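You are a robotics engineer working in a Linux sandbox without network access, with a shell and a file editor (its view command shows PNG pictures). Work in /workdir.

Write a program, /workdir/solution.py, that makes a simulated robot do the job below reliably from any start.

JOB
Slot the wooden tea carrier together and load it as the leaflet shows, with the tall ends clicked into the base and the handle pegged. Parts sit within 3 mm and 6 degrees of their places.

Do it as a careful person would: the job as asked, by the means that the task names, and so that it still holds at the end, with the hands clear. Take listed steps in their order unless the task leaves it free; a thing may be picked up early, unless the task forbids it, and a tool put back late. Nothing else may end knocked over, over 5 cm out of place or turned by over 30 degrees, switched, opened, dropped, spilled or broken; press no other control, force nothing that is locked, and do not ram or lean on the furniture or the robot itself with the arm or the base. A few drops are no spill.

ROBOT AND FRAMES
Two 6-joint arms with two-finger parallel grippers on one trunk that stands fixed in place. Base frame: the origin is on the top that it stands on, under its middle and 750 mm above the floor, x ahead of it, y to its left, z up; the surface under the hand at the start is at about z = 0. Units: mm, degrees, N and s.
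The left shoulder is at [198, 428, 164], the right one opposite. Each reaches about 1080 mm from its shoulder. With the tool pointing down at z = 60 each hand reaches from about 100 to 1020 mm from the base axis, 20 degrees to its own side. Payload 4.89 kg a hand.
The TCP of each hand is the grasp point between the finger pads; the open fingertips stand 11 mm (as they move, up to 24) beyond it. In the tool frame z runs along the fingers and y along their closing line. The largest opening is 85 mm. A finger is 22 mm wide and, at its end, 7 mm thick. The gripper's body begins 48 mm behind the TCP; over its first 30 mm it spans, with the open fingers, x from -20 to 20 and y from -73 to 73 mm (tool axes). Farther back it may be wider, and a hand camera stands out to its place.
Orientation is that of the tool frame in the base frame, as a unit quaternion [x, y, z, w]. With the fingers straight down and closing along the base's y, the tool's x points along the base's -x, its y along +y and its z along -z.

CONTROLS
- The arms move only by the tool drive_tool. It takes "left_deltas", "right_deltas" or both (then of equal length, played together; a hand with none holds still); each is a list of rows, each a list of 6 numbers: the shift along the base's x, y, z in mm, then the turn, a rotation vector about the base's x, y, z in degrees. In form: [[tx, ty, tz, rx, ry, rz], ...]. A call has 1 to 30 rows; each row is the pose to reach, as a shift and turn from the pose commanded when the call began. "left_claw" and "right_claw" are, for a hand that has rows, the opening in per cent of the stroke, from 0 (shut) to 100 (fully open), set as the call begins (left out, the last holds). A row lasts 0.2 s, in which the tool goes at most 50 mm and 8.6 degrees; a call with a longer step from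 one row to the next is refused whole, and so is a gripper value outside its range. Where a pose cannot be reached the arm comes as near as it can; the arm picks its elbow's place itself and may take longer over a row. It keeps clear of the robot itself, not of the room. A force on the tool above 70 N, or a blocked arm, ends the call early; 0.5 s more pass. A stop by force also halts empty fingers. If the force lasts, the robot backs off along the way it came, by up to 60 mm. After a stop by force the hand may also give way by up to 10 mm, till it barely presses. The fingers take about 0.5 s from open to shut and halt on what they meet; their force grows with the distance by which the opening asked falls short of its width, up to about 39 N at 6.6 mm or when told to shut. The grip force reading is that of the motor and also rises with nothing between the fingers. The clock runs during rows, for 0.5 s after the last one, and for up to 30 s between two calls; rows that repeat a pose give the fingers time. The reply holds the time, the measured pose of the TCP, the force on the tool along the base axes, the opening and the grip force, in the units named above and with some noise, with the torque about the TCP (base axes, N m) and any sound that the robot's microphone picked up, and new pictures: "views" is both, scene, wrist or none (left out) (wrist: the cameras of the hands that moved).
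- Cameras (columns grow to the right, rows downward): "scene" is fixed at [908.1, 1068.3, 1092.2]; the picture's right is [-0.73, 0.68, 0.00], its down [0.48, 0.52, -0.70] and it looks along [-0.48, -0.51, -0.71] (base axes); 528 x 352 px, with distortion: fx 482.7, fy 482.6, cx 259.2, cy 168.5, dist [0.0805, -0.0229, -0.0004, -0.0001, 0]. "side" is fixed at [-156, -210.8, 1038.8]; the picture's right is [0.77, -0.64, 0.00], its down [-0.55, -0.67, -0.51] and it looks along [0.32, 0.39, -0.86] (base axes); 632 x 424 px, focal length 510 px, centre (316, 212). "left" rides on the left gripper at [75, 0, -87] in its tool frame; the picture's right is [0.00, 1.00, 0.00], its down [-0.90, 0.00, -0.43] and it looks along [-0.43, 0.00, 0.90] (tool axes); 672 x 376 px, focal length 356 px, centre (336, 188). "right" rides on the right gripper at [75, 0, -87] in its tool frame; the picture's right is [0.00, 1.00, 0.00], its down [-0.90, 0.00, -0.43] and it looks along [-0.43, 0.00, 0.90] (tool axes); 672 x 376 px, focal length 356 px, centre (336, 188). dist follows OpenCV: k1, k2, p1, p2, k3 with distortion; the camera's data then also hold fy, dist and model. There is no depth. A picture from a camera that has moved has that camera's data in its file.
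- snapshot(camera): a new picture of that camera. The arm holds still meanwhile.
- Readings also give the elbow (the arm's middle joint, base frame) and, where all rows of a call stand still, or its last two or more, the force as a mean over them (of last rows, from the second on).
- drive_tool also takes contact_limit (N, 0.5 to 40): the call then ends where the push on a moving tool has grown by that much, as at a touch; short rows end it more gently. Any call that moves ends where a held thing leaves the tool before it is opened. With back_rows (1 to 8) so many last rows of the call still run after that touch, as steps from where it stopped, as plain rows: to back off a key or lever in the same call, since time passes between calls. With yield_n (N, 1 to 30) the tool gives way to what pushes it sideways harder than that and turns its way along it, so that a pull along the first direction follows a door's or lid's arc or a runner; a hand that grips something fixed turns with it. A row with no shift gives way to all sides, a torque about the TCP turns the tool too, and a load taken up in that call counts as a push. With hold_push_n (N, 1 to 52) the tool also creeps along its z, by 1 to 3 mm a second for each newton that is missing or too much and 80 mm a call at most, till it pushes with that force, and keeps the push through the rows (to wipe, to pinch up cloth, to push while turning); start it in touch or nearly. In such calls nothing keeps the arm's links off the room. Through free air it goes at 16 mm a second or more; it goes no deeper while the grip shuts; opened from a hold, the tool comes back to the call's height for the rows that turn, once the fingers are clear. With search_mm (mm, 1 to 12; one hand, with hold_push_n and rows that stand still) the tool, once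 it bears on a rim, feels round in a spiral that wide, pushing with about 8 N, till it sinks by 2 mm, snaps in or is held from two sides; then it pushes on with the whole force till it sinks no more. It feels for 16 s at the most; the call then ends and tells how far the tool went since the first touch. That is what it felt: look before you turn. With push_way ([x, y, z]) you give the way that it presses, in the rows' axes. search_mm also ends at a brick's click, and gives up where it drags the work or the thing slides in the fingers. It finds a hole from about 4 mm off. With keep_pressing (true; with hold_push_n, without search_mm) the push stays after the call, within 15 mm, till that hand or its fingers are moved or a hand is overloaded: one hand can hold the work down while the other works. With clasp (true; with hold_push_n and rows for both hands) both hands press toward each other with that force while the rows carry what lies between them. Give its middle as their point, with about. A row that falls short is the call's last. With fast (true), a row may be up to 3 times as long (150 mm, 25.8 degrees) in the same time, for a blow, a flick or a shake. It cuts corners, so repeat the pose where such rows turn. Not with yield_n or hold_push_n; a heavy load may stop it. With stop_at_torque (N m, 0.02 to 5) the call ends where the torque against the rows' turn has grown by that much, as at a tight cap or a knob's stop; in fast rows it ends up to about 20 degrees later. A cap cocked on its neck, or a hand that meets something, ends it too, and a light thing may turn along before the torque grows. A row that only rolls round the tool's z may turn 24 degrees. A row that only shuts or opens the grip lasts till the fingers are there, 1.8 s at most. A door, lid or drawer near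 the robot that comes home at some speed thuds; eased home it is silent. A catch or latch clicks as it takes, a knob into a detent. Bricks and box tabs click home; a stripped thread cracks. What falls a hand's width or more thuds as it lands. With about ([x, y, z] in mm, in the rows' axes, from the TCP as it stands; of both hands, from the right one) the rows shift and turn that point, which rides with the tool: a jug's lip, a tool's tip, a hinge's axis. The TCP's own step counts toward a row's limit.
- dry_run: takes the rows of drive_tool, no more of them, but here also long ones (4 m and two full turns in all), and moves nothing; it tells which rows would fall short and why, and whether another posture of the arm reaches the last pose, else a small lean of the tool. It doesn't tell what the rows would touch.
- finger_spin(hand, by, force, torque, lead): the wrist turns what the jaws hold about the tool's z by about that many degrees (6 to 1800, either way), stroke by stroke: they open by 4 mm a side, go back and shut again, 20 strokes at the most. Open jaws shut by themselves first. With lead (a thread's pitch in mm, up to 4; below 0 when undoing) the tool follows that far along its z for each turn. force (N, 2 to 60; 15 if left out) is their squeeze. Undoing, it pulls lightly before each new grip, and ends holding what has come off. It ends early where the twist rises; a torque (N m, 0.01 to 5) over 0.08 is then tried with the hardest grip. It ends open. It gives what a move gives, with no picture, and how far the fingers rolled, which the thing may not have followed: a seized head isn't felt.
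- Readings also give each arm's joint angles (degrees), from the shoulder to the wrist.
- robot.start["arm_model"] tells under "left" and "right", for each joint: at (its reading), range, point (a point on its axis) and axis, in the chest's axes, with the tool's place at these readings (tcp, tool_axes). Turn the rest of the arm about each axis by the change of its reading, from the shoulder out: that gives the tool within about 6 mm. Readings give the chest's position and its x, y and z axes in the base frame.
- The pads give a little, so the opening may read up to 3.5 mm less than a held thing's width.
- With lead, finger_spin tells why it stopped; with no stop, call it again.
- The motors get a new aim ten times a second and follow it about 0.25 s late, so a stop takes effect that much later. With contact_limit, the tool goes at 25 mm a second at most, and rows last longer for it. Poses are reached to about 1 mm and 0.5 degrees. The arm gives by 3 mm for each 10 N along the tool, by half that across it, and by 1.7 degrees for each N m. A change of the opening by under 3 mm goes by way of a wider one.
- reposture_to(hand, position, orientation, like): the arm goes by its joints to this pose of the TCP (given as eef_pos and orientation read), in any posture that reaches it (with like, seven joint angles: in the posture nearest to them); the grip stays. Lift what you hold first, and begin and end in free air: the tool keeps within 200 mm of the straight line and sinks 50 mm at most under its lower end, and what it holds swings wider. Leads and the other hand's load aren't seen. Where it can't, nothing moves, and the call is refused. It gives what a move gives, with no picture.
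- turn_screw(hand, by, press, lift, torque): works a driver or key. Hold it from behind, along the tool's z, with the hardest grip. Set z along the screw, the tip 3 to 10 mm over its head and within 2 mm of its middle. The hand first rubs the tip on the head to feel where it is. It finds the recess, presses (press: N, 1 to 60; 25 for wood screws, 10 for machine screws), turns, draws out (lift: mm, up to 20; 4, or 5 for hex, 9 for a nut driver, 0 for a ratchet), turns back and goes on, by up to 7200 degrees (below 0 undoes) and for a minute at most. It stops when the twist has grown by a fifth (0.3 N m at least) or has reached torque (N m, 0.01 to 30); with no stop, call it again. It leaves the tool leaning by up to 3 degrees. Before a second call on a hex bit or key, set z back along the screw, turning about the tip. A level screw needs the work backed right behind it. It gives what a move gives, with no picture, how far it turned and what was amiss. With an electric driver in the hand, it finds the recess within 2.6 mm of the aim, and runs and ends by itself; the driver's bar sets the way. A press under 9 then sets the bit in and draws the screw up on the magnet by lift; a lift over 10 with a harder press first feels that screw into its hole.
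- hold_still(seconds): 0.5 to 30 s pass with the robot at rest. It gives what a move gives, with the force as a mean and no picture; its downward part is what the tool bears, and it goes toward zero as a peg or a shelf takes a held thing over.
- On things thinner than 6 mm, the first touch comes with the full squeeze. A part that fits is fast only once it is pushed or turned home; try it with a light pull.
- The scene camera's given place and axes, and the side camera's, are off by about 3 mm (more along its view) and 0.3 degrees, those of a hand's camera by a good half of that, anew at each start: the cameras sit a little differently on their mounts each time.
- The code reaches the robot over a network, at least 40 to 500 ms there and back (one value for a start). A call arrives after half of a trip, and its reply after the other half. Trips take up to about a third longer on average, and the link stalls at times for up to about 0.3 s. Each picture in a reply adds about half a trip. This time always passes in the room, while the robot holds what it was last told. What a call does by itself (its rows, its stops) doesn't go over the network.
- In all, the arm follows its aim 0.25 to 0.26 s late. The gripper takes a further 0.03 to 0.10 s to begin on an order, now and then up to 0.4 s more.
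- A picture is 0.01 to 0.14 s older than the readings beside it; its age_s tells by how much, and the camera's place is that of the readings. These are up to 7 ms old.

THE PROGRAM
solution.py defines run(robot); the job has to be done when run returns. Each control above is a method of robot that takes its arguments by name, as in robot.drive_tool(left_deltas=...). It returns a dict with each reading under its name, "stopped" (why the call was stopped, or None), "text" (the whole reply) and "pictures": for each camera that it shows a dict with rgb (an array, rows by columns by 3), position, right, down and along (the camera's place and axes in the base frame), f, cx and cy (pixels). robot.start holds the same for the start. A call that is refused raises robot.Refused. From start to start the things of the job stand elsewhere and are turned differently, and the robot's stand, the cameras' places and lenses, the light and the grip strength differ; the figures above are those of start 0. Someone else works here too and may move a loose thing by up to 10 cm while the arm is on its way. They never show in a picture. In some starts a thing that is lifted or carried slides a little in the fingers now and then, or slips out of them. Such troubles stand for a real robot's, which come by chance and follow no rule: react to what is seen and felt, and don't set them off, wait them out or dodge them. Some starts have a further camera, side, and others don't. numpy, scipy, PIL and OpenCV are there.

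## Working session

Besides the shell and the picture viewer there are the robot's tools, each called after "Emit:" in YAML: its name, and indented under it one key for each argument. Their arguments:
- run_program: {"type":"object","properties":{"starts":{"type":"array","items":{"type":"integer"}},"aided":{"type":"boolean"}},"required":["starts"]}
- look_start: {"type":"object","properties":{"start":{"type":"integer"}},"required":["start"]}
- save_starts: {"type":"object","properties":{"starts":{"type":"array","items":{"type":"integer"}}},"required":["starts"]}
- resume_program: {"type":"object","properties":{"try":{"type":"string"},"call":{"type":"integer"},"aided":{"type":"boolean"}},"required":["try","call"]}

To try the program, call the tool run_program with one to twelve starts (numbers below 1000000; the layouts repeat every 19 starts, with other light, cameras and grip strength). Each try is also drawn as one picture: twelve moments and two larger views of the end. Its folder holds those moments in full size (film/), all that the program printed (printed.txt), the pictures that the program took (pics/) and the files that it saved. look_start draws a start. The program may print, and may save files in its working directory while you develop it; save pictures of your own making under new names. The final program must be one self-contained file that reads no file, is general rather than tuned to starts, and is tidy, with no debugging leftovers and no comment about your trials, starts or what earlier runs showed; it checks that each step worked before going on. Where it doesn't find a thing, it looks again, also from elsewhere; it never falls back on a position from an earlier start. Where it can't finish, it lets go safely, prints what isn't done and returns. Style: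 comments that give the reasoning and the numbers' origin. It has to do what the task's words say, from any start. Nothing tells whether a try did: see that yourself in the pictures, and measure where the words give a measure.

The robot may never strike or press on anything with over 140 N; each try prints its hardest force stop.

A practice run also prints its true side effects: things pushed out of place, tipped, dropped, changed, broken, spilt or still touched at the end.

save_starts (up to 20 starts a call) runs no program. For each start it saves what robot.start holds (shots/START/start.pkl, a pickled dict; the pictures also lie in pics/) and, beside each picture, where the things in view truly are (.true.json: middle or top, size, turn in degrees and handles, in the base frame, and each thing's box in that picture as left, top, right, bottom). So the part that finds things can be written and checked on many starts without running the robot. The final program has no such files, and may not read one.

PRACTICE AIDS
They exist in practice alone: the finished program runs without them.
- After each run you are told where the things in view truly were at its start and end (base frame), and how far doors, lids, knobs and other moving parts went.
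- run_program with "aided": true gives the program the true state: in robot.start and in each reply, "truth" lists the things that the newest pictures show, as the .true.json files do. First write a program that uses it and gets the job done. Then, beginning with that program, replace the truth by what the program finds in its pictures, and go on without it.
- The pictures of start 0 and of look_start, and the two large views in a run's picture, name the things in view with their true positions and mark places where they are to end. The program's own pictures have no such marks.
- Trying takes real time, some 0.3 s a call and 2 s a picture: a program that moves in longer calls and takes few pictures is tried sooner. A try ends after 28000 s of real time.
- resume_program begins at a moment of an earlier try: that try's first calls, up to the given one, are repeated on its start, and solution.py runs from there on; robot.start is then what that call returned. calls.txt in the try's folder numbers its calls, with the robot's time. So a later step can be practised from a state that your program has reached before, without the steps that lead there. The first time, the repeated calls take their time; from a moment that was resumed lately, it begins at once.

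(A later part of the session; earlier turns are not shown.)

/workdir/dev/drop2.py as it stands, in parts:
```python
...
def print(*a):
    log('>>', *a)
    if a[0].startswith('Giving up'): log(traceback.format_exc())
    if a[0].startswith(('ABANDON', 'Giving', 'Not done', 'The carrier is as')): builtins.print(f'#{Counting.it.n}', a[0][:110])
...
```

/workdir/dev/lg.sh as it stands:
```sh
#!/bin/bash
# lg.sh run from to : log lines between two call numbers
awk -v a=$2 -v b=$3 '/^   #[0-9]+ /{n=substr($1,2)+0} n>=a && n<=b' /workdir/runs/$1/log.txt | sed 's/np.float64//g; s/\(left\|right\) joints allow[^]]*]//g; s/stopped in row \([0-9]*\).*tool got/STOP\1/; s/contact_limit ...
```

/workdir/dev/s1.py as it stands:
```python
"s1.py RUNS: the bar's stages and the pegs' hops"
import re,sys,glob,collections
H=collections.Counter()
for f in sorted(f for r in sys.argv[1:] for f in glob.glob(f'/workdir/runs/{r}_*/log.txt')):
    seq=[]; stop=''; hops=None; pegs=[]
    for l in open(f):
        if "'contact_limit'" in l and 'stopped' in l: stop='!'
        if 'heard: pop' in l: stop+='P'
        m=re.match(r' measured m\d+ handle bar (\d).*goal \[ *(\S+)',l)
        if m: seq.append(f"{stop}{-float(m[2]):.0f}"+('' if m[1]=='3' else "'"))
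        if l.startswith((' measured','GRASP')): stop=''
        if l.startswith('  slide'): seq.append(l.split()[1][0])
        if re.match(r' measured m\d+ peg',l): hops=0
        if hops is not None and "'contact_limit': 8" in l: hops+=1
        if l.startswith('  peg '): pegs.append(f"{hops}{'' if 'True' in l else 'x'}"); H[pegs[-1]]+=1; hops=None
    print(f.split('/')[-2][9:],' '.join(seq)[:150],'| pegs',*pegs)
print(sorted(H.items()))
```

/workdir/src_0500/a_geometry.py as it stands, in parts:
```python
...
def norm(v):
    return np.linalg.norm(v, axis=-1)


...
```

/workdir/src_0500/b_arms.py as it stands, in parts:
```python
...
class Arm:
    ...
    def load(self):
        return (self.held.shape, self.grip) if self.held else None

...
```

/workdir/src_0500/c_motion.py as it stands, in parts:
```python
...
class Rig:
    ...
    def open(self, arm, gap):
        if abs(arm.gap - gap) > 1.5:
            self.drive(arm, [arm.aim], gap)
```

Emit:
run_program:
  starts: [119,122,125,126,127,128,129,130,131,132,133,134]
  aided: true

```text
start 119: the program ran to its end; ended at 1049 s after 666 calls; force stops 0; side effects: none; picture: runs/039_start119/film.png
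truly, at the start (base frame, mm): grooved base middle [341.0, -7.0, 9.0], turned 83.0 degrees; cross board middle [368.0, 271.0, 31.0], turned -101.0 degrees; cross board middle [360.0, 232.0, 31.0], turned -101.0 degrees; centre board middle [347.0, -313.0, 26.0], turned -86.0 degrees; side rail middle [387.0, -310.0, 26.0], turned -86.0 degrees; side rail middle [427.0, -307.0, 26.0], turned -86.0 degrees; handle bar middle [350.0, 450.0, 31.0], turned 10.0 degrees; locking peg middle [221.0, 275.0, 25.0], turned -125.0 degrees; locking peg middle [134.0, 231.0, 25.0], turned 142.0 degrees; flowered tea cup middle [108.0, -188.0, 34.0], turned 53.0 degrees; flowered tea cup middle [227.0, -320.0, 34.0], turned 66.0 degrees; flowered tea cup middle [107.0, -99.0, 34.0], turned 82.0 degrees; flowered tea cup middle [242.0, -430.0, 34.0], turned -131.0 degrees; steel creamer middle [586.0, -328.0, 37.0], turned 82.0 degrees; blue sugar pot middle [112.0, -301.0, 29.0], turned 178.0 degrees; blue pot lid middle [111.0, 83.0, 14.0], turned -76.0 degrees
truly, at the end (base frame, mm): grooved base middle [344.0, -12.0, 9.0], turned 83.0 degrees; cross board middle [339.0, -49.0, 34.0], turned -97.0 degrees; cross board middle [349.0, 26.0, 34.0], turned -97.0 degrees; centre board middle [344.0, -11.0, 39.0], turned -97.0 degrees; side rail middle [271.0, -2.0, 39.0], turned -97.0 degrees; side rail middle [417.0, -21.0, 39.0], turned -97.0 degrees; handle bar middle [344.0, -11.0, 122.0], turned 83.0 degrees; locking peg middle [328.0, -140.0, 130.0], turned 138.0 degrees; locking peg middle [360.0, 118.0, 130.0], turned 90.0 degrees; flowered tea cup middle [371.0, -92.0, 52.0], turned -15.0 degrees; flowered tea cup middle [299.0, -82.0, 52.0], turned 116.0 degrees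; flowered tea cup middle [390.0, 59.0, 52.0], turned 16.0 degrees; flowered tea cup middle [317.0, 68.0, 52.0], turned -17.0 degrees; steel creamer middle [309.0, -7.0, 55.0], turned -99.0 degrees; blue sugar pot middle [380.0, -16.0, 47.0], turned 141.0 degrees; blue pot lid middle [380.0, -17.0, 83.0], turned -99.0 degrees
#666 The carrier is assembled and loaded.

start 122: the program ran to its end; ended at 1458 s after 825 calls; force stops 0; side effects: none; picture: runs/039_start122/film.png
truly, at the start (base frame, mm): grooved base middle [179.0, 215.0, 9.0], turned 178.0 degrees; cross board middle [345.0, 475.0, 31.0], turned -90.0 degrees; cross board middle [345.0, 435.0, 31.0], turned -90.0 degrees; centre board middle [378.0, -152.0, 26.0], turned -89.0 degrees; side rail middle [418.0, -151.0, 26.0], turned -89.0 degrees; side rail middle [458.0, -150.0, 26.0], turned -89.0 degrees; handle bar middle [392.0, 656.0, 31.0], turned -1.0 degrees; locking peg middle [218.0, 370.0, 25.0], turned -175.0 degrees; locking peg middle [495.0, 562.0, 7.0], turned 3.0 degrees; flowered tea cup middle [370.0, 92.0, 34.0], turned -152.0 degrees; flowered tea cup middle [296.0, -143.0, 34.0], turned -90.0 degrees; flowered tea cup middle [165.0, -67.0, 34.0], turned -44.0 degrees; flowered tea cup middle [563.0, -85.0, 34.0], turned 73.0 degrees; steel creamer middle [114.0, 35.0, 37.0], turned -170.0 degrees; blue sugar pot middle [202.0, -236.0, 29.0], turned 46.0 degrees; blue pot lid middle [378.0, 311.0, 14.0], turned -53.0 degrees
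truly, at the end (base frame, mm): grooved base middle [90.0, 168.0, 9.0], turned 178.0 degrees; cross board middle [128.0, 166.0, 34.0], turned 178.0 degrees; cross board middle [52.0, 169.0, 34.0], turned 178.0 degrees; centre board middle [90.0, 167.0, 39.0], turned -2.0 degrees; side rail middle [88.0, 94.0, 39.0], turned -2.0 degrees; side rail middle [92.0, 242.0, 39.0], turned -2.0 degrees; handle bar middle [90.0, 168.0, 122.0], turned 179.0 degrees; locking peg middle [-40.0, 171.0, 130.0], turned -159.0 degrees; locking peg middle [220.0, 164.0, 130.0], turned -18.0 degrees; flowered tea cup middle [165.0, 128.0, 52.0], turned 171.0 degrees; flowered tea cup middle [167.0, 203.0, 52.0], turned -124.0 degrees; flowered tea cup middle [14.0, 206.0, 52.0], turned -27.0 degrees; flowered tea cup middle [13.0, 133.0, 52.0], turned -61.0 degrees; steel creamer middle [88.0, 130.0, 55.0], turned -1.0 degrees; blue sugar pot middle [90.0, 205.0, 47.0], turned 31.0 degrees; blue pot lid middle [91.0, 204.0, 83.0], turned -84.0 degrees
solution.py:3179: UserWarning: Gimbal lock detected. Setting third angle to zero since it is not possible to uniquely determine all angles.
  f = getattr(cls, name); setattr(cls, name, lambda *a, **k: g(f, *a, **k))
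#118 The carrier is drawn to where the arms have room.
#439 mend tall end 0.00
#447 mend tall end 0.00
#578 mend cup 0.57
#825 The carrier is assembled and loaded.

start 125: the program ran to its end; ended at 1461 s after 791 calls; force stops 0; side effects: none; picture: runs/039_start125/film.png
truly, at the start (base frame, mm): grooved base middle [175.0, 143.0, 9.0], turned 98.0 degrees; cross board middle [313.0, 410.0, 31.0], turned -93.0 degrees; cross board middle [311.0, 370.0, 31.0], turned -93.0 degrees; centre board middle [342.0, -157.0, 26.0], turned -96.0 degrees; side rail middle [382.0, -161.0, 26.0], turned -96.0 degrees; side rail middle [421.0, -166.0, 26.0], turned -96.0 degrees; handle bar middle [328.0, 566.0, 31.0], turned 1.0 degrees; locking peg middle [103.0, 524.0, 25.0], turned 63.0 degrees; locking peg middle [270.0, 620.0, 25.0], turned -176.0 degrees; flowered tea cup middle [-10.0, -110.0, 34.0], turned -111.0 degrees; flowered tea cup middle [241.0, -64.0, 34.0], turned -86.0 degrees; flowered tea cup middle [365.0, 69.0, 34.0], turned 47.0 degrees; flowered tea cup middle [152.0, -154.0, 34.0], turned -100.0 degrees; steel creamer middle [117.0, -276.0, 37.0], turned 156.0 degrees; blue sugar pot middle [204.0, -293.0, 29.0], turned -104.0 degrees; blue pot lid middle [-67.0, 222.0, 14.0], turned 83.0 degrees
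truly, at the end (base frame, mm): grooved base middle [194.0, 48.0, 9.0], turned 98.0 degrees; cross board middle [200.0, 10.0, 34.0], turned -82.0 degrees; cross board middle [189.0, 86.0, 34.0], turned -82.0 degrees; centre board middle [195.0, 48.0, 39.0], turned -82.0 degrees; side rail middle [268.0, 59.0, 39.0], turned -82.0 degrees; side rail middle [121.0, 37.0, 39.0], turned -82.0 degrees; handle bar middle [194.0, 49.0, 122.0], turned -82.0 degrees; locking peg middle [175.0, 177.0, 130.0], turned 46.0 degrees; locking peg middle [213.0, -80.0, 130.0], turned 57.0 degrees; flowered tea cup middle [169.0, -33.0, 52.0], turned 122.0 degrees; flowered tea cup middle [241.0, -21.0, 52.0], turned -75.0 degrees; flowered tea cup middle [147.0, 118.0, 52.0], turned 70.0 degrees; flowered tea cup middle [221.0, 129.0, 52.0], turned -81.0 degrees; steel creamer middle [158.0, 43.0, 55.0], turned -82.0 degrees; blue sugar pot middle [232.0, 53.0, 47.0], turned -101.0 degrees; blue pot lid middle [231.0, 53.0, 83.0], turned 108.0 degrees
#105 The carrier is drawn to where the arms have room.
#496 mend cup 0.72
#560 mend cup 0.58
#764 mend lid 0.66
#791 The carrier is assembled and loaded.

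start 126: the program ran to its end; ended at 1260 s after 802 calls; force stops 0; side effects: none; picture: runs/039_start126/film.png
truly, at the start (base frame, mm): grooved base middle [350.0, 216.0, 9.0], turned 96.0 degrees; cross board middle [345.0, 475.0, 31.0], turned -90.0 degrees; cross board middle [345.0, 435.0, 31.0], turned -90.0 degrees; centre board middle [379.0, -133.0, 26.0], turned -91.0 degrees; side rail middle [419.0, -134.0, 26.0], turned -91.0 degrees; side rail middle [459.0, -135.0, 26.0], turned -91.0 degrees; handle bar middle [279.0, 637.0, 31.0], turned -4.0 degrees; locking peg middle [181.0, 333.0, 25.0], turned -102.0 degrees; locking peg middle [468.0, 549.0, 25.0], turned -80.0 degrees; flowered tea cup middle [109.0, 284.0, 34.0], turned -128.0 degrees; flowered tea cup middle [125.0, -98.0, 34.0], turned -12.0 degrees; flowered tea cup middle [189.0, 179.0, 34.0], turned -177.0 degrees; flowered tea cup middle [165.0, 66.0, 34.0], turned -132.0 degrees; steel creamer middle [78.0, -194.0, 37.0], turned 29.0 degrees; blue sugar pot middle [278.0, -104.0, 29.0], turned 85.0 degrees; blue pot lid middle [61.0, 160.0, 14.0], turned -44.0 degrees
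truly, at the end (base frame, mm): grooved base middle [346.0, 219.0, 9.0], turned 94.0 degrees; cross board middle [349.0, 181.0, 34.0], turned -86.0 degrees; cross board middle [344.0, 257.0, 34.0], turned -86.0 degrees; centre board middle [347.0, 218.0, 39.0], turned -86.0 degrees; side rail middle [272.0, 214.0, 39.0], turned -86.0 degrees; side rail middle [420.0, 223.0, 39.0], turned -87.0 degrees; handle bar middle [346.0, 218.0, 122.0], turned -86.0 degrees; locking peg middle [338.0, 348.0, 130.0], turned -99.0 degrees; locking peg middle [354.0, 88.0, 130.0], turned -137.0 degrees; flowered tea cup middle [378.0, 297.0, 52.0], turned 167.0 degrees; flowered tea cup middle [314.0, 141.0, 52.0], turned 20.0 degrees; flowered tea cup middle [388.0, 145.0, 52.0], turned -161.0 degrees; flowered tea cup middle [306.0, 293.0, 52.0], turned -125.0 degrees; steel creamer middle [308.0, 217.0, 55.0], turned -86.0 degrees; blue sugar pot middle [383.0, 220.0, 47.0], turned 85.0 degrees; blue pot lid middle [383.0, 221.0, 83.0], turned -90.0 degrees
#454 mend cup 3.12
#549 mend cup 0.99
#579 mend cup 0.65
#673 mend sugar pot 0.82
#733 mend creamer 0.65
#802 The carrier is assembled and loaded.

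start 127: the program ran to its end; ended at 1447 s after 732 calls; force stops 0; side effects: none; picture: runs/039_start127/film.png
truly, at the start (base frame, mm): grooved base middle [265.0, 52.0, 9.0], turned 11.0 degrees; cross board middle [334.0, 303.0, 31.0], turned -94.0 degrees; cross board middle [331.0, 263.0, 31.0], turned -94.0 degrees; centre board middle [339.0, -225.0, 26.0], turned -95.0 degrees; side rail middle [379.0, -228.0, 26.0], turned -95.0 degrees; side rail middle [419.0, -232.0, 26.0], turned -95.0 degrees; handle bar middle [269.0, 499.0, 31.0], turned -19.0 degrees; locking peg middle [-3.0, 281.0, 25.0], turned 106.0 degrees; flowered tea cup middle [57.0, -84.0, 34.0], turned 92.0 degrees; flowered tea cup middle [79.0, -172.0, 34.0], turned -165.0 degrees; flowered tea cup middle [-63.0, -265.0, 34.0], turned -92.0 degrees; flowered tea cup middle [256.0, -278.0, 34.0], turned 57.0 degrees; steel creamer middle [236.0, -395.0, 37.0], turned 95.0 degrees; blue sugar pot middle [135.0, -265.0, 29.0], turned -89.0 degrees; blue pot lid middle [-45.0, 178.0, 14.0], turned -77.0 degrees; tall end board middle [337.0, 343.0, 72.0], turned -94.0 degrees
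truly, at the end (base frame, mm): grooved base middle [278.0, 81.0, 9.0], turned -3.0 degrees; cross board middle [240.0, 82.0, 34.0], turned 177.0 degrees; cross board middle [316.0, 79.0, 34.0], turned -3.0 degrees; centre board middle [278.0, 81.0, 39.0], turned 177.0 degrees; side rail middle [275.0, 6.0, 39.0], turned -3.0 degrees; side rail middle [281.0, 155.0, 39.0], turned -3.0 degrees; handle bar middle [278.0, 80.0, 122.0], turned 177.0 degrees; locking peg middle [148.0, 86.0, 130.0], turned 178.0 degrees; locking peg middle [408.0, 74.0, 130.0], turned 12.0 degrees; flowered tea cup middle [203.0, 120.0, 52.0], turned 90.0 degrees; flowered tea cup middle [355.0, 113.0, 52.0], turned -168.0 degrees; flowered tea cup middle [200.0, 47.0, 52.0], turned -170.0 degrees; flowered tea cup middle [352.0, 40.0, 52.0], turned 114.0 degrees; steel creamer middle [277.0, 44.0, 55.0], turned -2.0 degrees; blue sugar pot middle [279.0, 118.0, 47.0], turned -47.0 degrees; blue pot lid middle [280.0, 118.0, 83.0], turned -48.0 degrees
#74 The carrier is drawn to where the arms have room.
#90 The carrier is drawn to where the arms have room.
#283 Trouble: no free way for the left hand to [-141.  101.  190.].
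#283 Trouble: no free way for the left hand to [-141.  101.  190.].
#679 mend lid 0.74
#712 mend handle bar 0.62
#732 The carrier is assembled and loaded.

start 128: the program ran to its end; ended at 1363 s after 763 calls; force stops 0; side effects: none; picture: runs/039_start128/film.png
truly, at the start (base frame, mm): grooved base middle [252.0, 162.0, 9.0], turned -8.0 degrees; cross board middle [325.0, 426.0, 31.0], turned -90.0 degrees; cross board middle [325.0, 386.0, 31.0], turned -90.0 degrees; centre board middle [334.0, -191.0, 26.0], turned -87.0 degrees; side rail middle [374.0, -189.0, 26.0], turned -87.0 degrees; side rail middle [414.0, -187.0, 26.0], turned -87.0 degrees; handle bar middle [316.0, 574.0, 31.0], turned -1.0 degrees; locking peg middle [11.0, 229.0, 25.0], turned 175.0 degrees; locking peg middle [197.0, 426.0, 25.0], turned -113.0 degrees; flowered tea cup middle [201.0, -45.0, 34.0], turned 125.0 degrees; flowered tea cup middle [217.0, -250.0, 34.0], turned -71.0 degrees; flowered tea cup middle [-10.0, -230.0, 34.0], turned 96.0 degrees; flowered tea cup middle [96.0, -111.0, 34.0], turned -79.0 degrees; steel creamer middle [88.0, -264.0, 37.0], turned -61.0 degrees; blue sugar pot middle [201.0, -157.0, 29.0], turned -164.0 degrees; blue pot lid middle [36.0, 99.0, 14.0], turned -163.0 degrees
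truly, at the end (base frame, mm): grooved base middle [253.0, 163.0, 9.0], turned -8.0 degrees; cross board middle [215.0, 169.0, 34.0], turned 172.0 degrees; cross board middle [290.0, 159.0, 34.0], turned 172.0 degrees; centre board middle [252.0, 164.0, 39.0], turned -8.0 degrees; side rail middle [263.0, 237.0, 39.0], turned -8.0 degrees; side rail middle [242.0, 90.0, 39.0], turned -8.0 degrees; handle bar middle [252.0, 163.0, 122.0], turned 172.0 degrees; locking peg middle [123.0, 181.0, 130.0], turned -123.0 degrees; locking peg middle [381.0, 144.0, 130.0], turned -106.0 degrees; flowered tea cup middle [334.0, 191.0, 52.0], turned -180.0 degrees; flowered tea cup middle [173.0, 137.0, 52.0], turned -36.0 degrees; flowered tea cup middle [322.0, 116.0, 52.0], turned 148.0 degrees; flowered tea cup middle [184.0, 212.0, 52.0], turned -10.0 degrees; steel creamer middle [249.0, 126.0, 55.0], turned -7.0 degrees; blue sugar pot middle [258.0, 199.0, 47.0], turned -122.0 degrees; blue pot lid middle [258.0, 200.0, 83.0], turned 39.0 degrees
#210 Trouble: there is no room to put the side rail in as it is held.
#251 Trouble: there is no room to put the side rail in as it is held.
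#534 mend cup 0.64
#702 mend lid 0.70
#736 mend lid 0.66
#763 The carrier is assembled and loaded.

start 129: the program ran to its end; ended at 1244 s after 728 calls; force stops 0; side effects: none; picture: runs/039_start129/film.png
truly, at the start (base frame, mm): grooved base middle [295.0, 200.0, 9.0], turned -90.0 degrees; cross board middle [387.0, 475.0, 31.0], turned -98.0 degrees; cross board middle [382.0, 435.0, 31.0], turned -98.0 degrees; centre board middle [385.0, -101.0, 26.0], turned -96.0 degrees; side rail middle [425.0, -105.0, 26.0], turned -96.0 degrees; side rail middle [464.0, -109.0, 26.0], turned -96.0 degrees; handle bar middle [325.0, 620.0, 31.0], turned 0.0 degrees; locking peg middle [102.0, 270.0, 25.0], turned 158.0 degrees; locking peg middle [461.0, 329.0, 25.0], turned -134.0 degrees; flowered tea cup middle [122.0, 217.0, 34.0], turned 178.0 degrees; flowered tea cup middle [211.0, 13.0, 34.0], turned -107.0 degrees; flowered tea cup middle [465.0, 263.0, 34.0], turned 176.0 degrees; flowered tea cup middle [206.0, -295.0, 34.0], turned 113.0 degrees; steel creamer middle [87.0, 88.0, 37.0], turned 103.0 degrees; blue sugar pot middle [220.0, -84.0, 29.0], turned -141.0 degrees; blue pot lid middle [294.0, 726.0, 14.0], turned 57.0 degrees
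truly, at the end (base frame, mm): grooved base middle [290.0, 200.0, 9.0], turned -91.0 degrees; cross board middle [289.0, 162.0, 34.0], turned -91.0 degrees; cross board middle [291.0, 238.0, 34.0], turned -91.0 degrees; centre board middle [290.0, 200.0, 39.0], turned -91.0 degrees; side rail middle [216.0, 201.0, 39.0], turned -91.0 degrees; side rail middle [364.0, 199.0, 39.0], turned -91.0 degrees; handle bar middle [290.0, 200.0, 122.0], turned -91.0 degrees; locking peg middle [293.0, 330.0, 130.0], turned 113.0 degrees; locking peg middle [288.0, 70.0, 130.0], turned -165.0 degrees; flowered tea cup middle [326.0, 123.0, 52.0], turned 112.0 degrees; flowered tea cup middle [252.0, 125.0, 52.0], turned -92.0 degrees; flowered tea cup middle [328.0, 275.0, 52.0], turned 116.0 degrees; flowered tea cup middle [254.0, 278.0, 52.0], turned 172.0 degrees; steel creamer middle [253.0, 200.0, 55.0], turned -91.0 degrees; blue sugar pot middle [327.0, 199.0, 47.0], turned -141.0 degrees; blue pot lid middle [327.0, 200.0, 83.0], turned -122.0 degrees
#610 mend creamer 1.93
#677 mend lid 0.56
#709 mend handle bar 0.85
#728 The carrier is assembled and loaded.

start 130: the program ran to its end; ended at 1412 s after 788 calls; force stops 0; side effects: none; picture: runs/039_start130/film.png
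truly, at the start (base frame, mm): grooved base middle [302.0, 202.0, 9.0], turned 177.0 degrees; cross board middle [277.0, 429.0, 31.0], turned -94.0 degrees; cross board middle [274.0, 389.0, 31.0], turned -94.0 degrees; centre board middle [326.0, -163.0, 26.0], turned -90.0 degrees; side rail middle [366.0, -163.0, 26.0], turned -90.0 degrees; side rail middle [406.0, -163.0, 26.0], turned -90.0 degrees; handle bar middle [273.0, 573.0, 31.0], turned 2.0 degrees; locking peg middle [1.0, 284.0, 25.0], turned -38.0 degrees; locking peg middle [419.0, 375.0, 25.0], turned 112.0 degrees; flowered tea cup middle [200.0, 40.0, 34.0], turned 88.0 degrees; flowered tea cup middle [367.0, 32.0, 34.0], turned 7.0 degrees; flowered tea cup middle [481.0, -235.0, 34.0], turned 28.0 degrees; flowered tea cup middle [84.0, -300.0, 34.0], turned 155.0 degrees; steel creamer middle [244.0, -136.0, 37.0], turned -133.0 degrees; blue sugar pot middle [152.0, -127.0, 29.0], turned 139.0 degrees; blue pot lid middle [147.0, 641.0, 14.0], turned 88.0 degrees
truly, at the end (base frame, mm): grooved base middle [303.0, 186.0, 9.0], turned 177.0 degrees; cross board middle [265.0, 188.0, 34.0], turned 177.0 degrees; cross board middle [340.0, 184.0, 34.0], turned -3.0 degrees; centre board middle [302.0, 186.0, 39.0], turned -3.0 degrees; side rail middle [306.0, 260.0, 39.0], turned -3.0 degrees; side rail middle [298.0, 113.0, 39.0], turned -3.0 degrees; handle bar middle [303.0, 186.0, 122.0], turned 177.0 degrees; locking peg middle [433.0, 180.0, 130.0], turned -146.0 degrees; locking peg middle [174.0, 193.0, 130.0], turned 40.0 degrees; flowered tea cup middle [227.0, 227.0, 52.0], turned 145.0 degrees; flowered tea cup middle [380.0, 220.0, 52.0], turned 65.0 degrees; flowered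 tea cup middle [224.0, 155.0, 52.0], turned 42.0 degrees; flowered tea cup middle [375.0, 145.0, 52.0], turned -29.0 degrees; steel creamer middle [300.0, 149.0, 55.0], turned -3.0 degrees; blue sugar pot middle [305.0, 222.0, 47.0], turned -155.0 degrees; blue pot lid middle [304.0, 223.0, 83.0], turned 55.0 degrees
#83 The carrier is drawn to where the arms have room.
#581 mend cup 0.64
#640 mend sugar pot 0.77
#733 mend lid 0.79
#764 mend handle bar 0.94
#788 The carrier is assembled and loaded.

start 131: the program ran to its end; ended at 1244 s after 765 calls; force stops 0; side effects: none; picture: runs/039_start131/film.png
truly, at the start (base frame, mm): grooved base middle [341.0, 10.0, 9.0], turned 22.0 degrees; cross board middle [275.0, 269.0, 31.0], turned -89.0 degrees; cross board middle [276.0, 229.0, 31.0], turned -89.0 degrees; centre board middle [390.0, -285.0, 26.0], turned -89.0 degrees; side rail middle [430.0, -284.0, 26.0], turned -89.0 degrees; side rail middle [470.0, -283.0, 26.0], turned -89.0 degrees; handle bar middle [360.0, 415.0, 31.0], turned -1.0 degrees; locking peg middle [135.0, 204.0, 25.0], turned -14.0 degrees; locking peg middle [129.0, 33.0, 25.0], turned 58.0 degrees; flowered tea cup middle [63.0, -182.0, 34.0], turned -90.0 degrees; flowered tea cup middle [210.0, -229.0, 34.0], turned 2.0 degrees; flowered tea cup middle [224.0, -395.0, 34.0], turned -10.0 degrees; flowered tea cup middle [591.0, -274.0, 34.0], turned 137.0 degrees; steel creamer middle [273.0, -495.0, 37.0], turned 129.0 degrees; blue sugar pot middle [161.0, -500.0, 29.0], turned -123.0 degrees; blue pot lid middle [333.0, 519.0, 14.0], turned 111.0 degrees
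truly, at the end (base frame, mm): grooved base middle [341.0, 9.0, 9.0], turned 22.0 degrees; cross board middle [377.0, 23.0, 34.0], turned -158.0 degrees; cross board middle [306.0, -5.0, 34.0], turned -158.0 degrees; centre board middle [342.0, 9.0, 39.0], turned 21.0 degrees; side rail middle [368.0, -60.0, 39.0], turned 21.0 degrees; side rail middle [314.0, 78.0, 39.0], turned 21.0 degrees; handle bar middle [342.0, 9.0, 122.0], turned 22.0 degrees; locking peg middle [463.0, 56.0, 130.0], turned -7.0 degrees; locking peg middle [221.0, -39.0, 130.0], turned 85.0 degrees; flowered tea cup middle [284.0, -52.0, 52.0], turned -84.0 degrees; flowered tea cup middle [399.0, 72.0, 52.0], turned 13.0 degrees; flowered tea cup middle [258.0, 15.0, 52.0], turned 56.0 degrees; flowered tea cup middle [425.0, 2.0, 52.0], turned 116.0 degrees; steel creamer middle [328.0, 45.0, 55.0], turned -158.0 degrees; blue sugar pot middle [356.0, -26.0, 47.0], turned -146.0 degrees; blue pot lid middle [355.0, -26.0, 83.0], turned 118.0 degrees
#493 Trouble: the cup is not where it was.
#737 mend lid 0.84
#765 The carrier is assembled and loaded.

start 132: the program ran to its end; ended at 1477 s after 892 calls; force stops 0; side effects: none; picture: runs/039_start132/film.png
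truly, at the start (base frame, mm): grooved base middle [295.0, 150.0, 9.0], turned -90.0 degrees; cross board middle [339.0, 409.0, 31.0], turned -93.0 degrees; cross board middle [337.0, 369.0, 31.0], turned -93.0 degrees; centre board middle [305.0, -171.0, 26.0], turned -88.0 degrees; side rail middle [345.0, -169.0, 26.0], turned -88.0 degrees; side rail middle [385.0, -168.0, 26.0], turned -88.0 degrees; handle bar middle [268.0, 563.0, 31.0], turned -2.0 degrees; locking peg middle [167.0, 295.0, 25.0], turned 177.0 degrees; locking peg middle [376.0, 651.0, 25.0], turned 14.0 degrees; flowered tea cup middle [459.0, 107.0, 34.0], turned -13.0 degrees; flowered tea cup middle [200.0, -51.0, 34.0], turned 121.0 degrees; flowered tea cup middle [134.0, 141.0, 34.0], turned 79.0 degrees; flowered tea cup middle [509.0, -169.0, 34.0], turned -53.0 degrees; steel creamer middle [210.0, -242.0, 37.0], turned 66.0 degrees; blue sugar pot middle [52.0, 133.0, 29.0], turned -171.0 degrees; blue pot lid middle [51.0, 241.0, 14.0], turned 1.0 degrees
truly, at the end (base frame, mm): grooved base middle [296.0, 150.0, 9.0], turned -90.0 degrees; cross board middle [296.0, 112.0, 34.0], turned 90.0 degrees; cross board middle [296.0, 188.0, 34.0], turned 90.0 degrees; centre board middle [296.0, 151.0, 39.0], turned -90.0 degrees; side rail middle [222.0, 150.0, 39.0], turned -90.0 degrees; side rail middle [370.0, 150.0, 39.0], turned -90.0 degrees; handle bar middle [296.0, 150.0, 122.0], turned -90.0 degrees; locking peg middle [295.0, 280.0, 130.0], turned -168.0 degrees; locking peg middle [297.0, 21.0, 130.0], turned -168.0 degrees; flowered tea cup middle [333.0, 226.0, 52.0], turned 32.0 degrees; flowered tea cup middle [259.0, 74.0, 52.0], turned 167.0 degrees; flowered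 tea cup middle [333.0, 74.0, 52.0], turned 48.0 degrees; flowered tea cup middle [259.0, 227.0, 52.0], turned -22.0 degrees; steel creamer middle [259.0, 151.0, 55.0], turned -90.0 degrees; blue sugar pot middle [333.0, 150.0, 47.0], turned 160.0 degrees; blue pot lid middle [334.0, 150.0, 83.0], turned -14.0 degrees
#284 Trouble: the right hand fell short of [ 141. -211.  642.].
#286 Trouble: the right hand fell short of [ 141. -211.  642.].
#436 mend handle bar 0.65
#513 Trouble: there is no room to put the peg in as it is held.
#892 The carrier is assembled and loaded.

start 133: the program ran to its end; ended at 1346 s after 688 calls; force stops 0; side effects: none; picture: runs/039_start133/film.png
truly, at the start (base frame, mm): grooved base middle [302.0, 192.0, 9.0], turned -91.0 degrees; cross board middle [357.0, 466.0, 31.0], turned -101.0 degrees; cross board middle [350.0, 427.0, 31.0], turned -101.0 degrees; centre board middle [400.0, -144.0, 26.0], turned -91.0 degrees; side rail middle [440.0, -145.0, 26.0], turned -91.0 degrees; side rail middle [480.0, -146.0, 26.0], turned -91.0 degrees; handle bar middle [335.0, 623.0, 31.0], turned 0.0 degrees; locking peg middle [192.0, 395.0, 25.0], turned 162.0 degrees; locking peg middle [148.0, 664.0, 25.0], turned -89.0 degrees; flowered tea cup middle [62.0, 114.0, 34.0], turned 114.0 degrees; flowered tea cup middle [150.0, -116.0, 34.0], turned 163.0 degrees; flowered tea cup middle [103.0, 213.0, 34.0], turned 177.0 degrees; flowered tea cup middle [290.0, -8.0, 34.0], turned 3.0 degrees; steel creamer middle [177.0, -272.0, 37.0], turned -113.0 degrees; blue sugar pot middle [311.0, -220.0, 29.0], turned 146.0 degrees; blue pot lid middle [70.0, 561.0, 14.0], turned -144.0 degrees
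truly, at the end (base frame, mm): grooved base middle [300.0, 192.0, 9.0], turned -91.0 degrees; cross board middle [300.0, 155.0, 34.0], turned -91.0 degrees; cross board middle [301.0, 231.0, 34.0], turned -91.0 degrees; centre board middle [300.0, 193.0, 39.0], turned -91.0 degrees; side rail middle [226.0, 194.0, 39.0], turned -91.0 degrees; side rail middle [374.0, 191.0, 39.0], turned -91.0 degrees; handle bar middle [300.0, 192.0, 122.0], turned -91.0 degrees; locking peg middle [301.0, 322.0, 130.0], turned -98.0 degrees; locking peg middle [298.0, 62.0, 130.0], turned 164.0 degrees; flowered tea cup middle [336.0, 117.0, 52.0], turned 144.0 degrees; flowered tea cup middle [262.0, 117.0, 52.0], turned 101.0 degrees; flowered tea cup middle [338.0, 267.0, 52.0], turned -170.0 degrees; flowered tea cup middle [264.0, 269.0, 52.0], turned 45.0 degrees; steel creamer middle [263.0, 194.0, 55.0], turned -91.0 degrees; blue sugar pot middle [338.0, 192.0, 47.0], turned 172.0 degrees; blue pot lid middle [338.0, 192.0, 83.0], turned -175.0 degrees
#374 Trouble: the peg is not where it was.
#377 mend handle bar 0.58
#688 The carrier is assembled and loaded.

start 134: the program ran to its end; ended at 1053 s after 645 calls; force stops 0; side effects: none; picture: runs/039_start134/film.png
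truly, at the start (base frame, mm): grooved base middle [304.0, -84.0, 9.0], turned -89.0 degrees; cross board middle [304.0, 176.0, 31.0], turned -96.0 degrees; cross board middle [300.0, 136.0, 31.0], turned -96.0 degrees; centre board middle [376.0, -382.0, 26.0], turned -93.0 degrees; side rail middle [416.0, -384.0, 26.0], turned -93.0 degrees; side rail middle [456.0, -386.0, 26.0], turned -93.0 degrees; handle bar middle [405.0, 323.0, 31.0], turned 2.0 degrees; locking peg middle [97.0, 280.0, 25.0], turned 148.0 degrees; locking peg middle [483.0, 101.0, 25.0], turned 111.0 degrees; flowered tea cup middle [226.0, -330.0, 34.0], turned -170.0 degrees; flowered tea cup middle [123.0, -259.0, 34.0], turned 112.0 degrees; flowered tea cup middle [455.0, -109.0, 34.0], turned 154.0 degrees; flowered tea cup middle [550.0, -402.0, 34.0], turned 60.0 degrees; steel creamer middle [135.0, -84.0, 37.0], turned -62.0 degrees; blue sugar pot middle [183.0, -529.0, 29.0], turned -85.0 degrees; blue pot lid middle [19.0, 125.0, 14.0], turned -91.0 degrees
truly, at the end (base frame, mm): grooved base middle [303.0, -87.0, 9.0], turned -89.0 degrees; cross board middle [304.0, -125.0, 34.0], turned -90.0 degrees; cross board middle [303.0, -49.0, 34.0], turned -90.0 degrees; centre board middle [304.0, -87.0, 39.0], turned -90.0 degrees; side rail middle [229.0, -88.0, 39.0], turned -90.0 degrees; side rail middle [377.0, -87.0, 39.0], turned -89.0 degrees; handle bar middle [303.0, -87.0, 122.0], turned -89.0 degrees; locking peg middle [304.0, -218.0, 130.0], turned 103.0 degrees; locking peg middle [302.0, 43.0, 130.0], turned 126.0 degrees; flowered tea cup middle [265.0, -12.0, 52.0], turned -96.0 degrees; flowered tea cup middle [266.0, -163.0, 52.0], turned 126.0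 degrees; flowered tea cup middle [340.0, -163.0, 52.0], turned -165.0 degrees; flowered tea cup middle [339.0, -12.0, 52.0], turned 152.0 degrees; steel creamer middle [266.0, -88.0, 55.0], turned -85.0 degrees; blue sugar pot middle [340.0, -86.0, 47.0], turned -55.0 degrees; blue pot lid middle [339.0, -87.0, 83.0], turned -135.0 degrees
#645 The carrier is assembled and loaded.
```

```bash
cd /workdir; cp -r src src_0545; python dev/s1.py 039; cat > dev/fin.py <<'E'
"fin.py RUN: true end errors from the last truths of aided runs"
import sys,glob,pickle,numpy as np
for d in sorted(glob.glob(f'/workdir/runs/{sys.argv[1]}_*')):
    fs=sorted(glob.glob(d+'/truth_*.pkl'),key=lambda f:int(f.split('_')[-1][:-4])); T=pickle.load(open(fs[-1],'rb'))
    b=[t for t in T if t['name']=='grooved base'][0]; a=np.radians(b['yaw']); R=np.array([[np.cos(a),np.sin(a)],[-np.sin(a),np.cos(a)]]); out={}
    for t in T:
        p=np.abs(R@(np.array(t['centre'][:2])-b['centre'][:2])); k=t['name'].split()[-1]
        g={'cup':(76,37),'creamer':(0,37),'pot':(0,37),'lid':(0,37),'bar':(0,0),'peg':(130,0)}.get(k)
        if g: out.setdefault(k,[]).append(round(float(np.linalg.norm(p-g)),1))
        if k=='creamer': out['yaw']=[round((t['yaw']-b['yaw']+90)%180-90)]
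    print(d[-3:],*[f'{k} {max(v)}({len(v)})' for k,v in out.items()])
E
python dev/fin.py 039
```

```text
119 284 252 151 !68 52 24 0 T | pegs 1 1
122 279 !P267 280 253 151 !61 52 !P37 52 24 -1 T | pegs 3 1
125 281 251 149 !60 50 23' 0' T | pegs 1 1
126 282 252 151' 50' !49' !40' 51 24' -1' T | pegs 1 1
127 1' 284 252 150 50 24 !23 -0 T | pegs 1 1
128 283 252 149 51 24 -1 T | pegs 1 1
129 283 253 152' 51 25' !16' 1' T | pegs 1 2
130 284 251 149 51 !33 51 23 -1 T | pegs 1 1
131 278 250 150 !53 23 -2 T | pegs 9x 1 1
132 -6' -1' 281 249 149' 50' !37' 51' !35' 52' !36' 50' 23' -2' T | pegs 1 8x 9x 1
133 281 252 150' 53 24' !24' 1' T | pegs 1 1
134 281 252 150' !78' 50' 26' -0' T | pegs 1 1
[('1', 22), ('2', 1), ('3', 1), ('8x', 1), ('9x', 2)]
119 bar 1.0(1) peg 1.0(2) cup 1.4(4) creamer 1.8(1) yaw -2(1) pot 0.9(1) lid 0.9(1)
122 bar 0.0(1) peg 1.5(2) cup 2.1(4) creamer 1.2(1) yaw 1(1) pot 1.3(1) lid 1.0(1)
125 bar 1.0(1) peg 1.2(2) cup 1.2(4) creamer 0.7(1) yaw 0(1) pot 1.4(1) lid 0.4(1)
126 bar 1.0(1) peg 1.7(2) cup 2.3(4) creamer 1.2(1) yaw 0(1) pot 1.6(1) lid 0.6(1)
127 bar 1.0(1) peg 1.8(2) cup 2.2(4) creamer 0.9(1) yaw 1(1) pot 0.9(1) lid 0.1(1)
128 bar 1.0(1) peg 1.3(2) cup 2.1(4) creamer 1.2(1) yaw 1(1) pot 0.7(1) lid 0.4(1)
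129 bar 0.0(1) peg 0.7(2) cup 1.4(4) creamer 0.6(1) yaw 0(1) pot 0.4(1) lid 0.6(1)
130 bar 0.0(1) peg 0.8(2) cup 2.3(4) creamer 1.1(1) yaw 0(1) pot 1.0(1) lid 0.9(1)
131 bar 1.0(1) peg 2.2(2) cup 1.8(4) creamer 1.9(1) yaw 0(1) pot 1.3(1) lid 0.7(1)
132 bar 0.0(1) peg 1.4(2) cup 1.0(4) creamer 1.0(1) yaw 0(1) pot 0.0(1) lid 1.0(1)
133 bar 0.0(1) peg 1.3(2) cup 1.7(4) creamer 1.4(1) yaw 0(1) pot 1.2(1) lid 1.2(1)
134 bar 0.0(1) peg 1.6(2) cup 1.7(4) creamer 0.4(1) yaw 4(1) pot 0.4(1) lid 1.2(1)
```

```bash
cd /workdir; dev/lg.sh 039_start128 185 256 190 | grep -v "^ #" | sed 's/TRUE.*//' | head -24; echo; dev/lg.sh 039_start132 440 560 190 | grep -v "^ #" | sed 's/host \[[^]]*\]//' | head -24
```

```text
 measured m187 centre board 2 slip [-0.1 -0.1 0.1 0. 0. -0.1] host [-0.1 0.2 0.2 0.1] sup [65 55] goal [-0.4 0.2 -0.6 0.4 0. -0.1] 
 lower True [-0.4 0.2 -0.6 0.4 0. -0.1]
>> The centre board is in its place.
== step at #190 real 406s cpu 28s
GRASP side rail [ 414.4 -186.1 5. -86.7 0. 0. ] right grip [ 0. -0. 42. -0. 0. 180.] to base [ 0. -74. 18. 0. 0. 0.] drop 0
 confirm rail rack True [0.6 0.4 0.2] 0.83
 confirm rail rack True [ 2.2 -0.3 -0. ] 0.54
 grasped at [ 414.7 -188.7 5. -86.6 -0. 0.2] hold off [-1.4 0. 0.6 0. 0.2 0. ]
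== step at #201 real 425s cpu 29s
 confirm base True [-1. -0.4 0.1] 0.8
 measured m210 side rail 2 slip [ 6.7 -0.1 0.4 0.1 -19.4 -0.2] host [ 0.2 0.6 -0.4 -0.1] sup [62 62] goal [-7.5 0.5 75.8 0. 19.2 0.2] 
>> Trouble: there is no room to put the side rail in as it is held.
== step at #211 real 454s cpu 31s
 confirm base True [ 1.2 -0. 0.1] 0.76
 measured m219 side rail 2 slip [ 0.5 -0.1 -1.1 -0. -0.1 -0.2] host [ 0. -0.2 0.6 -0. ] sup [66 66] goal [-1.1 0.5 56.3 0.8 0.2 0. ] 
 measured m227 side rail 2 slip [-1.1 -0. 0.3 0. 0.6 -0.1] host [-0.1 -0.3 0.2 -0.1] sup [65 70] goal [-0.9 -0.3 -0.3 0. -0.4 -0.2] 
 lower True [-0.9 -0.3 -0.3 0. -0.4 -0.2]
>> The side rail is in its place.
== step at #230 real 496s cpu 32s
GRASP side rail [ 374.7 -191.1 5. -86.6 0. 0. ] right grip [ -0. 0. 42. 180. 0. 180.] to base [ 0. -74. 18. 0. 0. 0.] drop 0
 confirm rail rack True [-1.9 1.1 0.2] 0.8
 confirm rail rack True [-1.4 -0.7 -0.1] 0.62
 grasped at [ 374.9 -187.8 5. -86.5 -0. -0.1] hold off [ 0.3 0. -0.5 0. 0.2 0. ]
== step at #242 real 515s cpu 33s

 confirm base True [-0.3 0.1 0. ] 0.8
 grasped at [294.4 151.4 114.7 89.7 -0. -0.1] hold off [-0.8 0. -0. 0. -0.4 0. ]
 error c458 handle bar 2 0.44 [ 1. 0.7 0.6 -0.1] sup 0.73 TRUE [ 1. 1. 113.] tilt 0 yaw 0 mine-true [-0.2 -0.5 0.6] tilt 0.1
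== step at #458 real 1097s cpu 72s
GRASP peg [168.7 295.2 0. -0. 0. 0. ] right grip [ 3. 0. 51. 180. 0. 180.] to handle bar [130. 0. -10. 0. 0. 0.] drop 0
 confirm peg True [-2. -0.3 -0. ] 0.77
 confirm peg True [-0.1 0.1 0. ] 0.61
 grasped at [166.6 295. 0. -0. 0. -0. ] hold off [ 0.6 0. 0.4 0. -0.2 0. ]
== step at #471 real 1116s cpu 75s
 confirm base True [-0.2 1.5 -0.1] 0.68
 measured m479 peg 2 slip [-2.1 0. -0.6 -0. 3.4 0. ]  sup [23 55] goal [-2.1 -0.2 45.4 0.4 3.4 0.2] TRUE [130. 2.1 167. ] tilt 0 yaw -78 mine-true [ 0.1 -1.6 -0. ] ti
 peg True [-0.1 -0.2 0.8 -0. 0. -0.2]
 peg top 1.7
 error c493 peg 2 0 [0.8 0.4 0.5 0. ] sup 0.39 TRUE [130. 2.1 121. ] tilt 0 yaw -79 mine-true [ 0.9 -1.5 0.3] tilt 0.1
>> The peg is in its place.
== step at #493 real 1144s cpu 77s
GRASP peg [376.5 651. 0. 0. -0. 0. ] left grip [ 0.9 0. 53. 180. -15. 180. ] to handle bar [-130. 0. -10. 0. 0. 0.] drop 0
 confirm peg True [-0.9 0.8 -0. ] 0.72
 confirm peg True [-0. 0.1 -0. ] 0.72
 grasped at [375.6 651.9 0. 0. -0. -0. ] hold off [1.1 0. 0.1 0. 0. 0. ]
== step at #506 real 1165s cpu 79s
 confirm base True [ 1.8 -1.2 0.3] 0.68
 measured m513 peg 2 slip [ 8. 0.1 -5.9 -0.1 5.2 -0. ]  sup [16 12] goal [-9. -0. 52.7 0.3 5.2 -0.1] TRUE [-128. 1.5 166. ] tilt 0 yaw -76 mine-true [-8. -0.5 7.9] 
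>> Trouble: there is no room to put the peg in as it is held.
```

```bash
cd /workdir; ls; wc -l src/*.py; cat build.sh; diff -rq src src_0545 && echo same; ls runs | tail -5
```

```text
__pycache__
blob.sh
build.sh
dev
fallback_0100.py
k1_a.txt
kf
pics
runs
shots
solution.py
src
src_0100
src_0500
src_0545
src_1600
src_1700
src_1800
src_1930
src_2115
src_2230
start0
v
x
   428 src/a_geometry.py
   209 src/b_arms.py
   367 src/c_motion.py
   285 src/d_vision.py
   434 src/e_find.py
   264 src/f_eyes.py
   423 src/g_plan.py
   713 src/h_job.py
  3123 total
#!/bin/bash
# usage: build.sh [dev files...]
cd /workdir && cat src/*.py "$@" > solution.py && python3 -m py_compile solution.py && wc -l solution.py
same
039_start130
039_start131
039_start132
039_start133
039_start134
```

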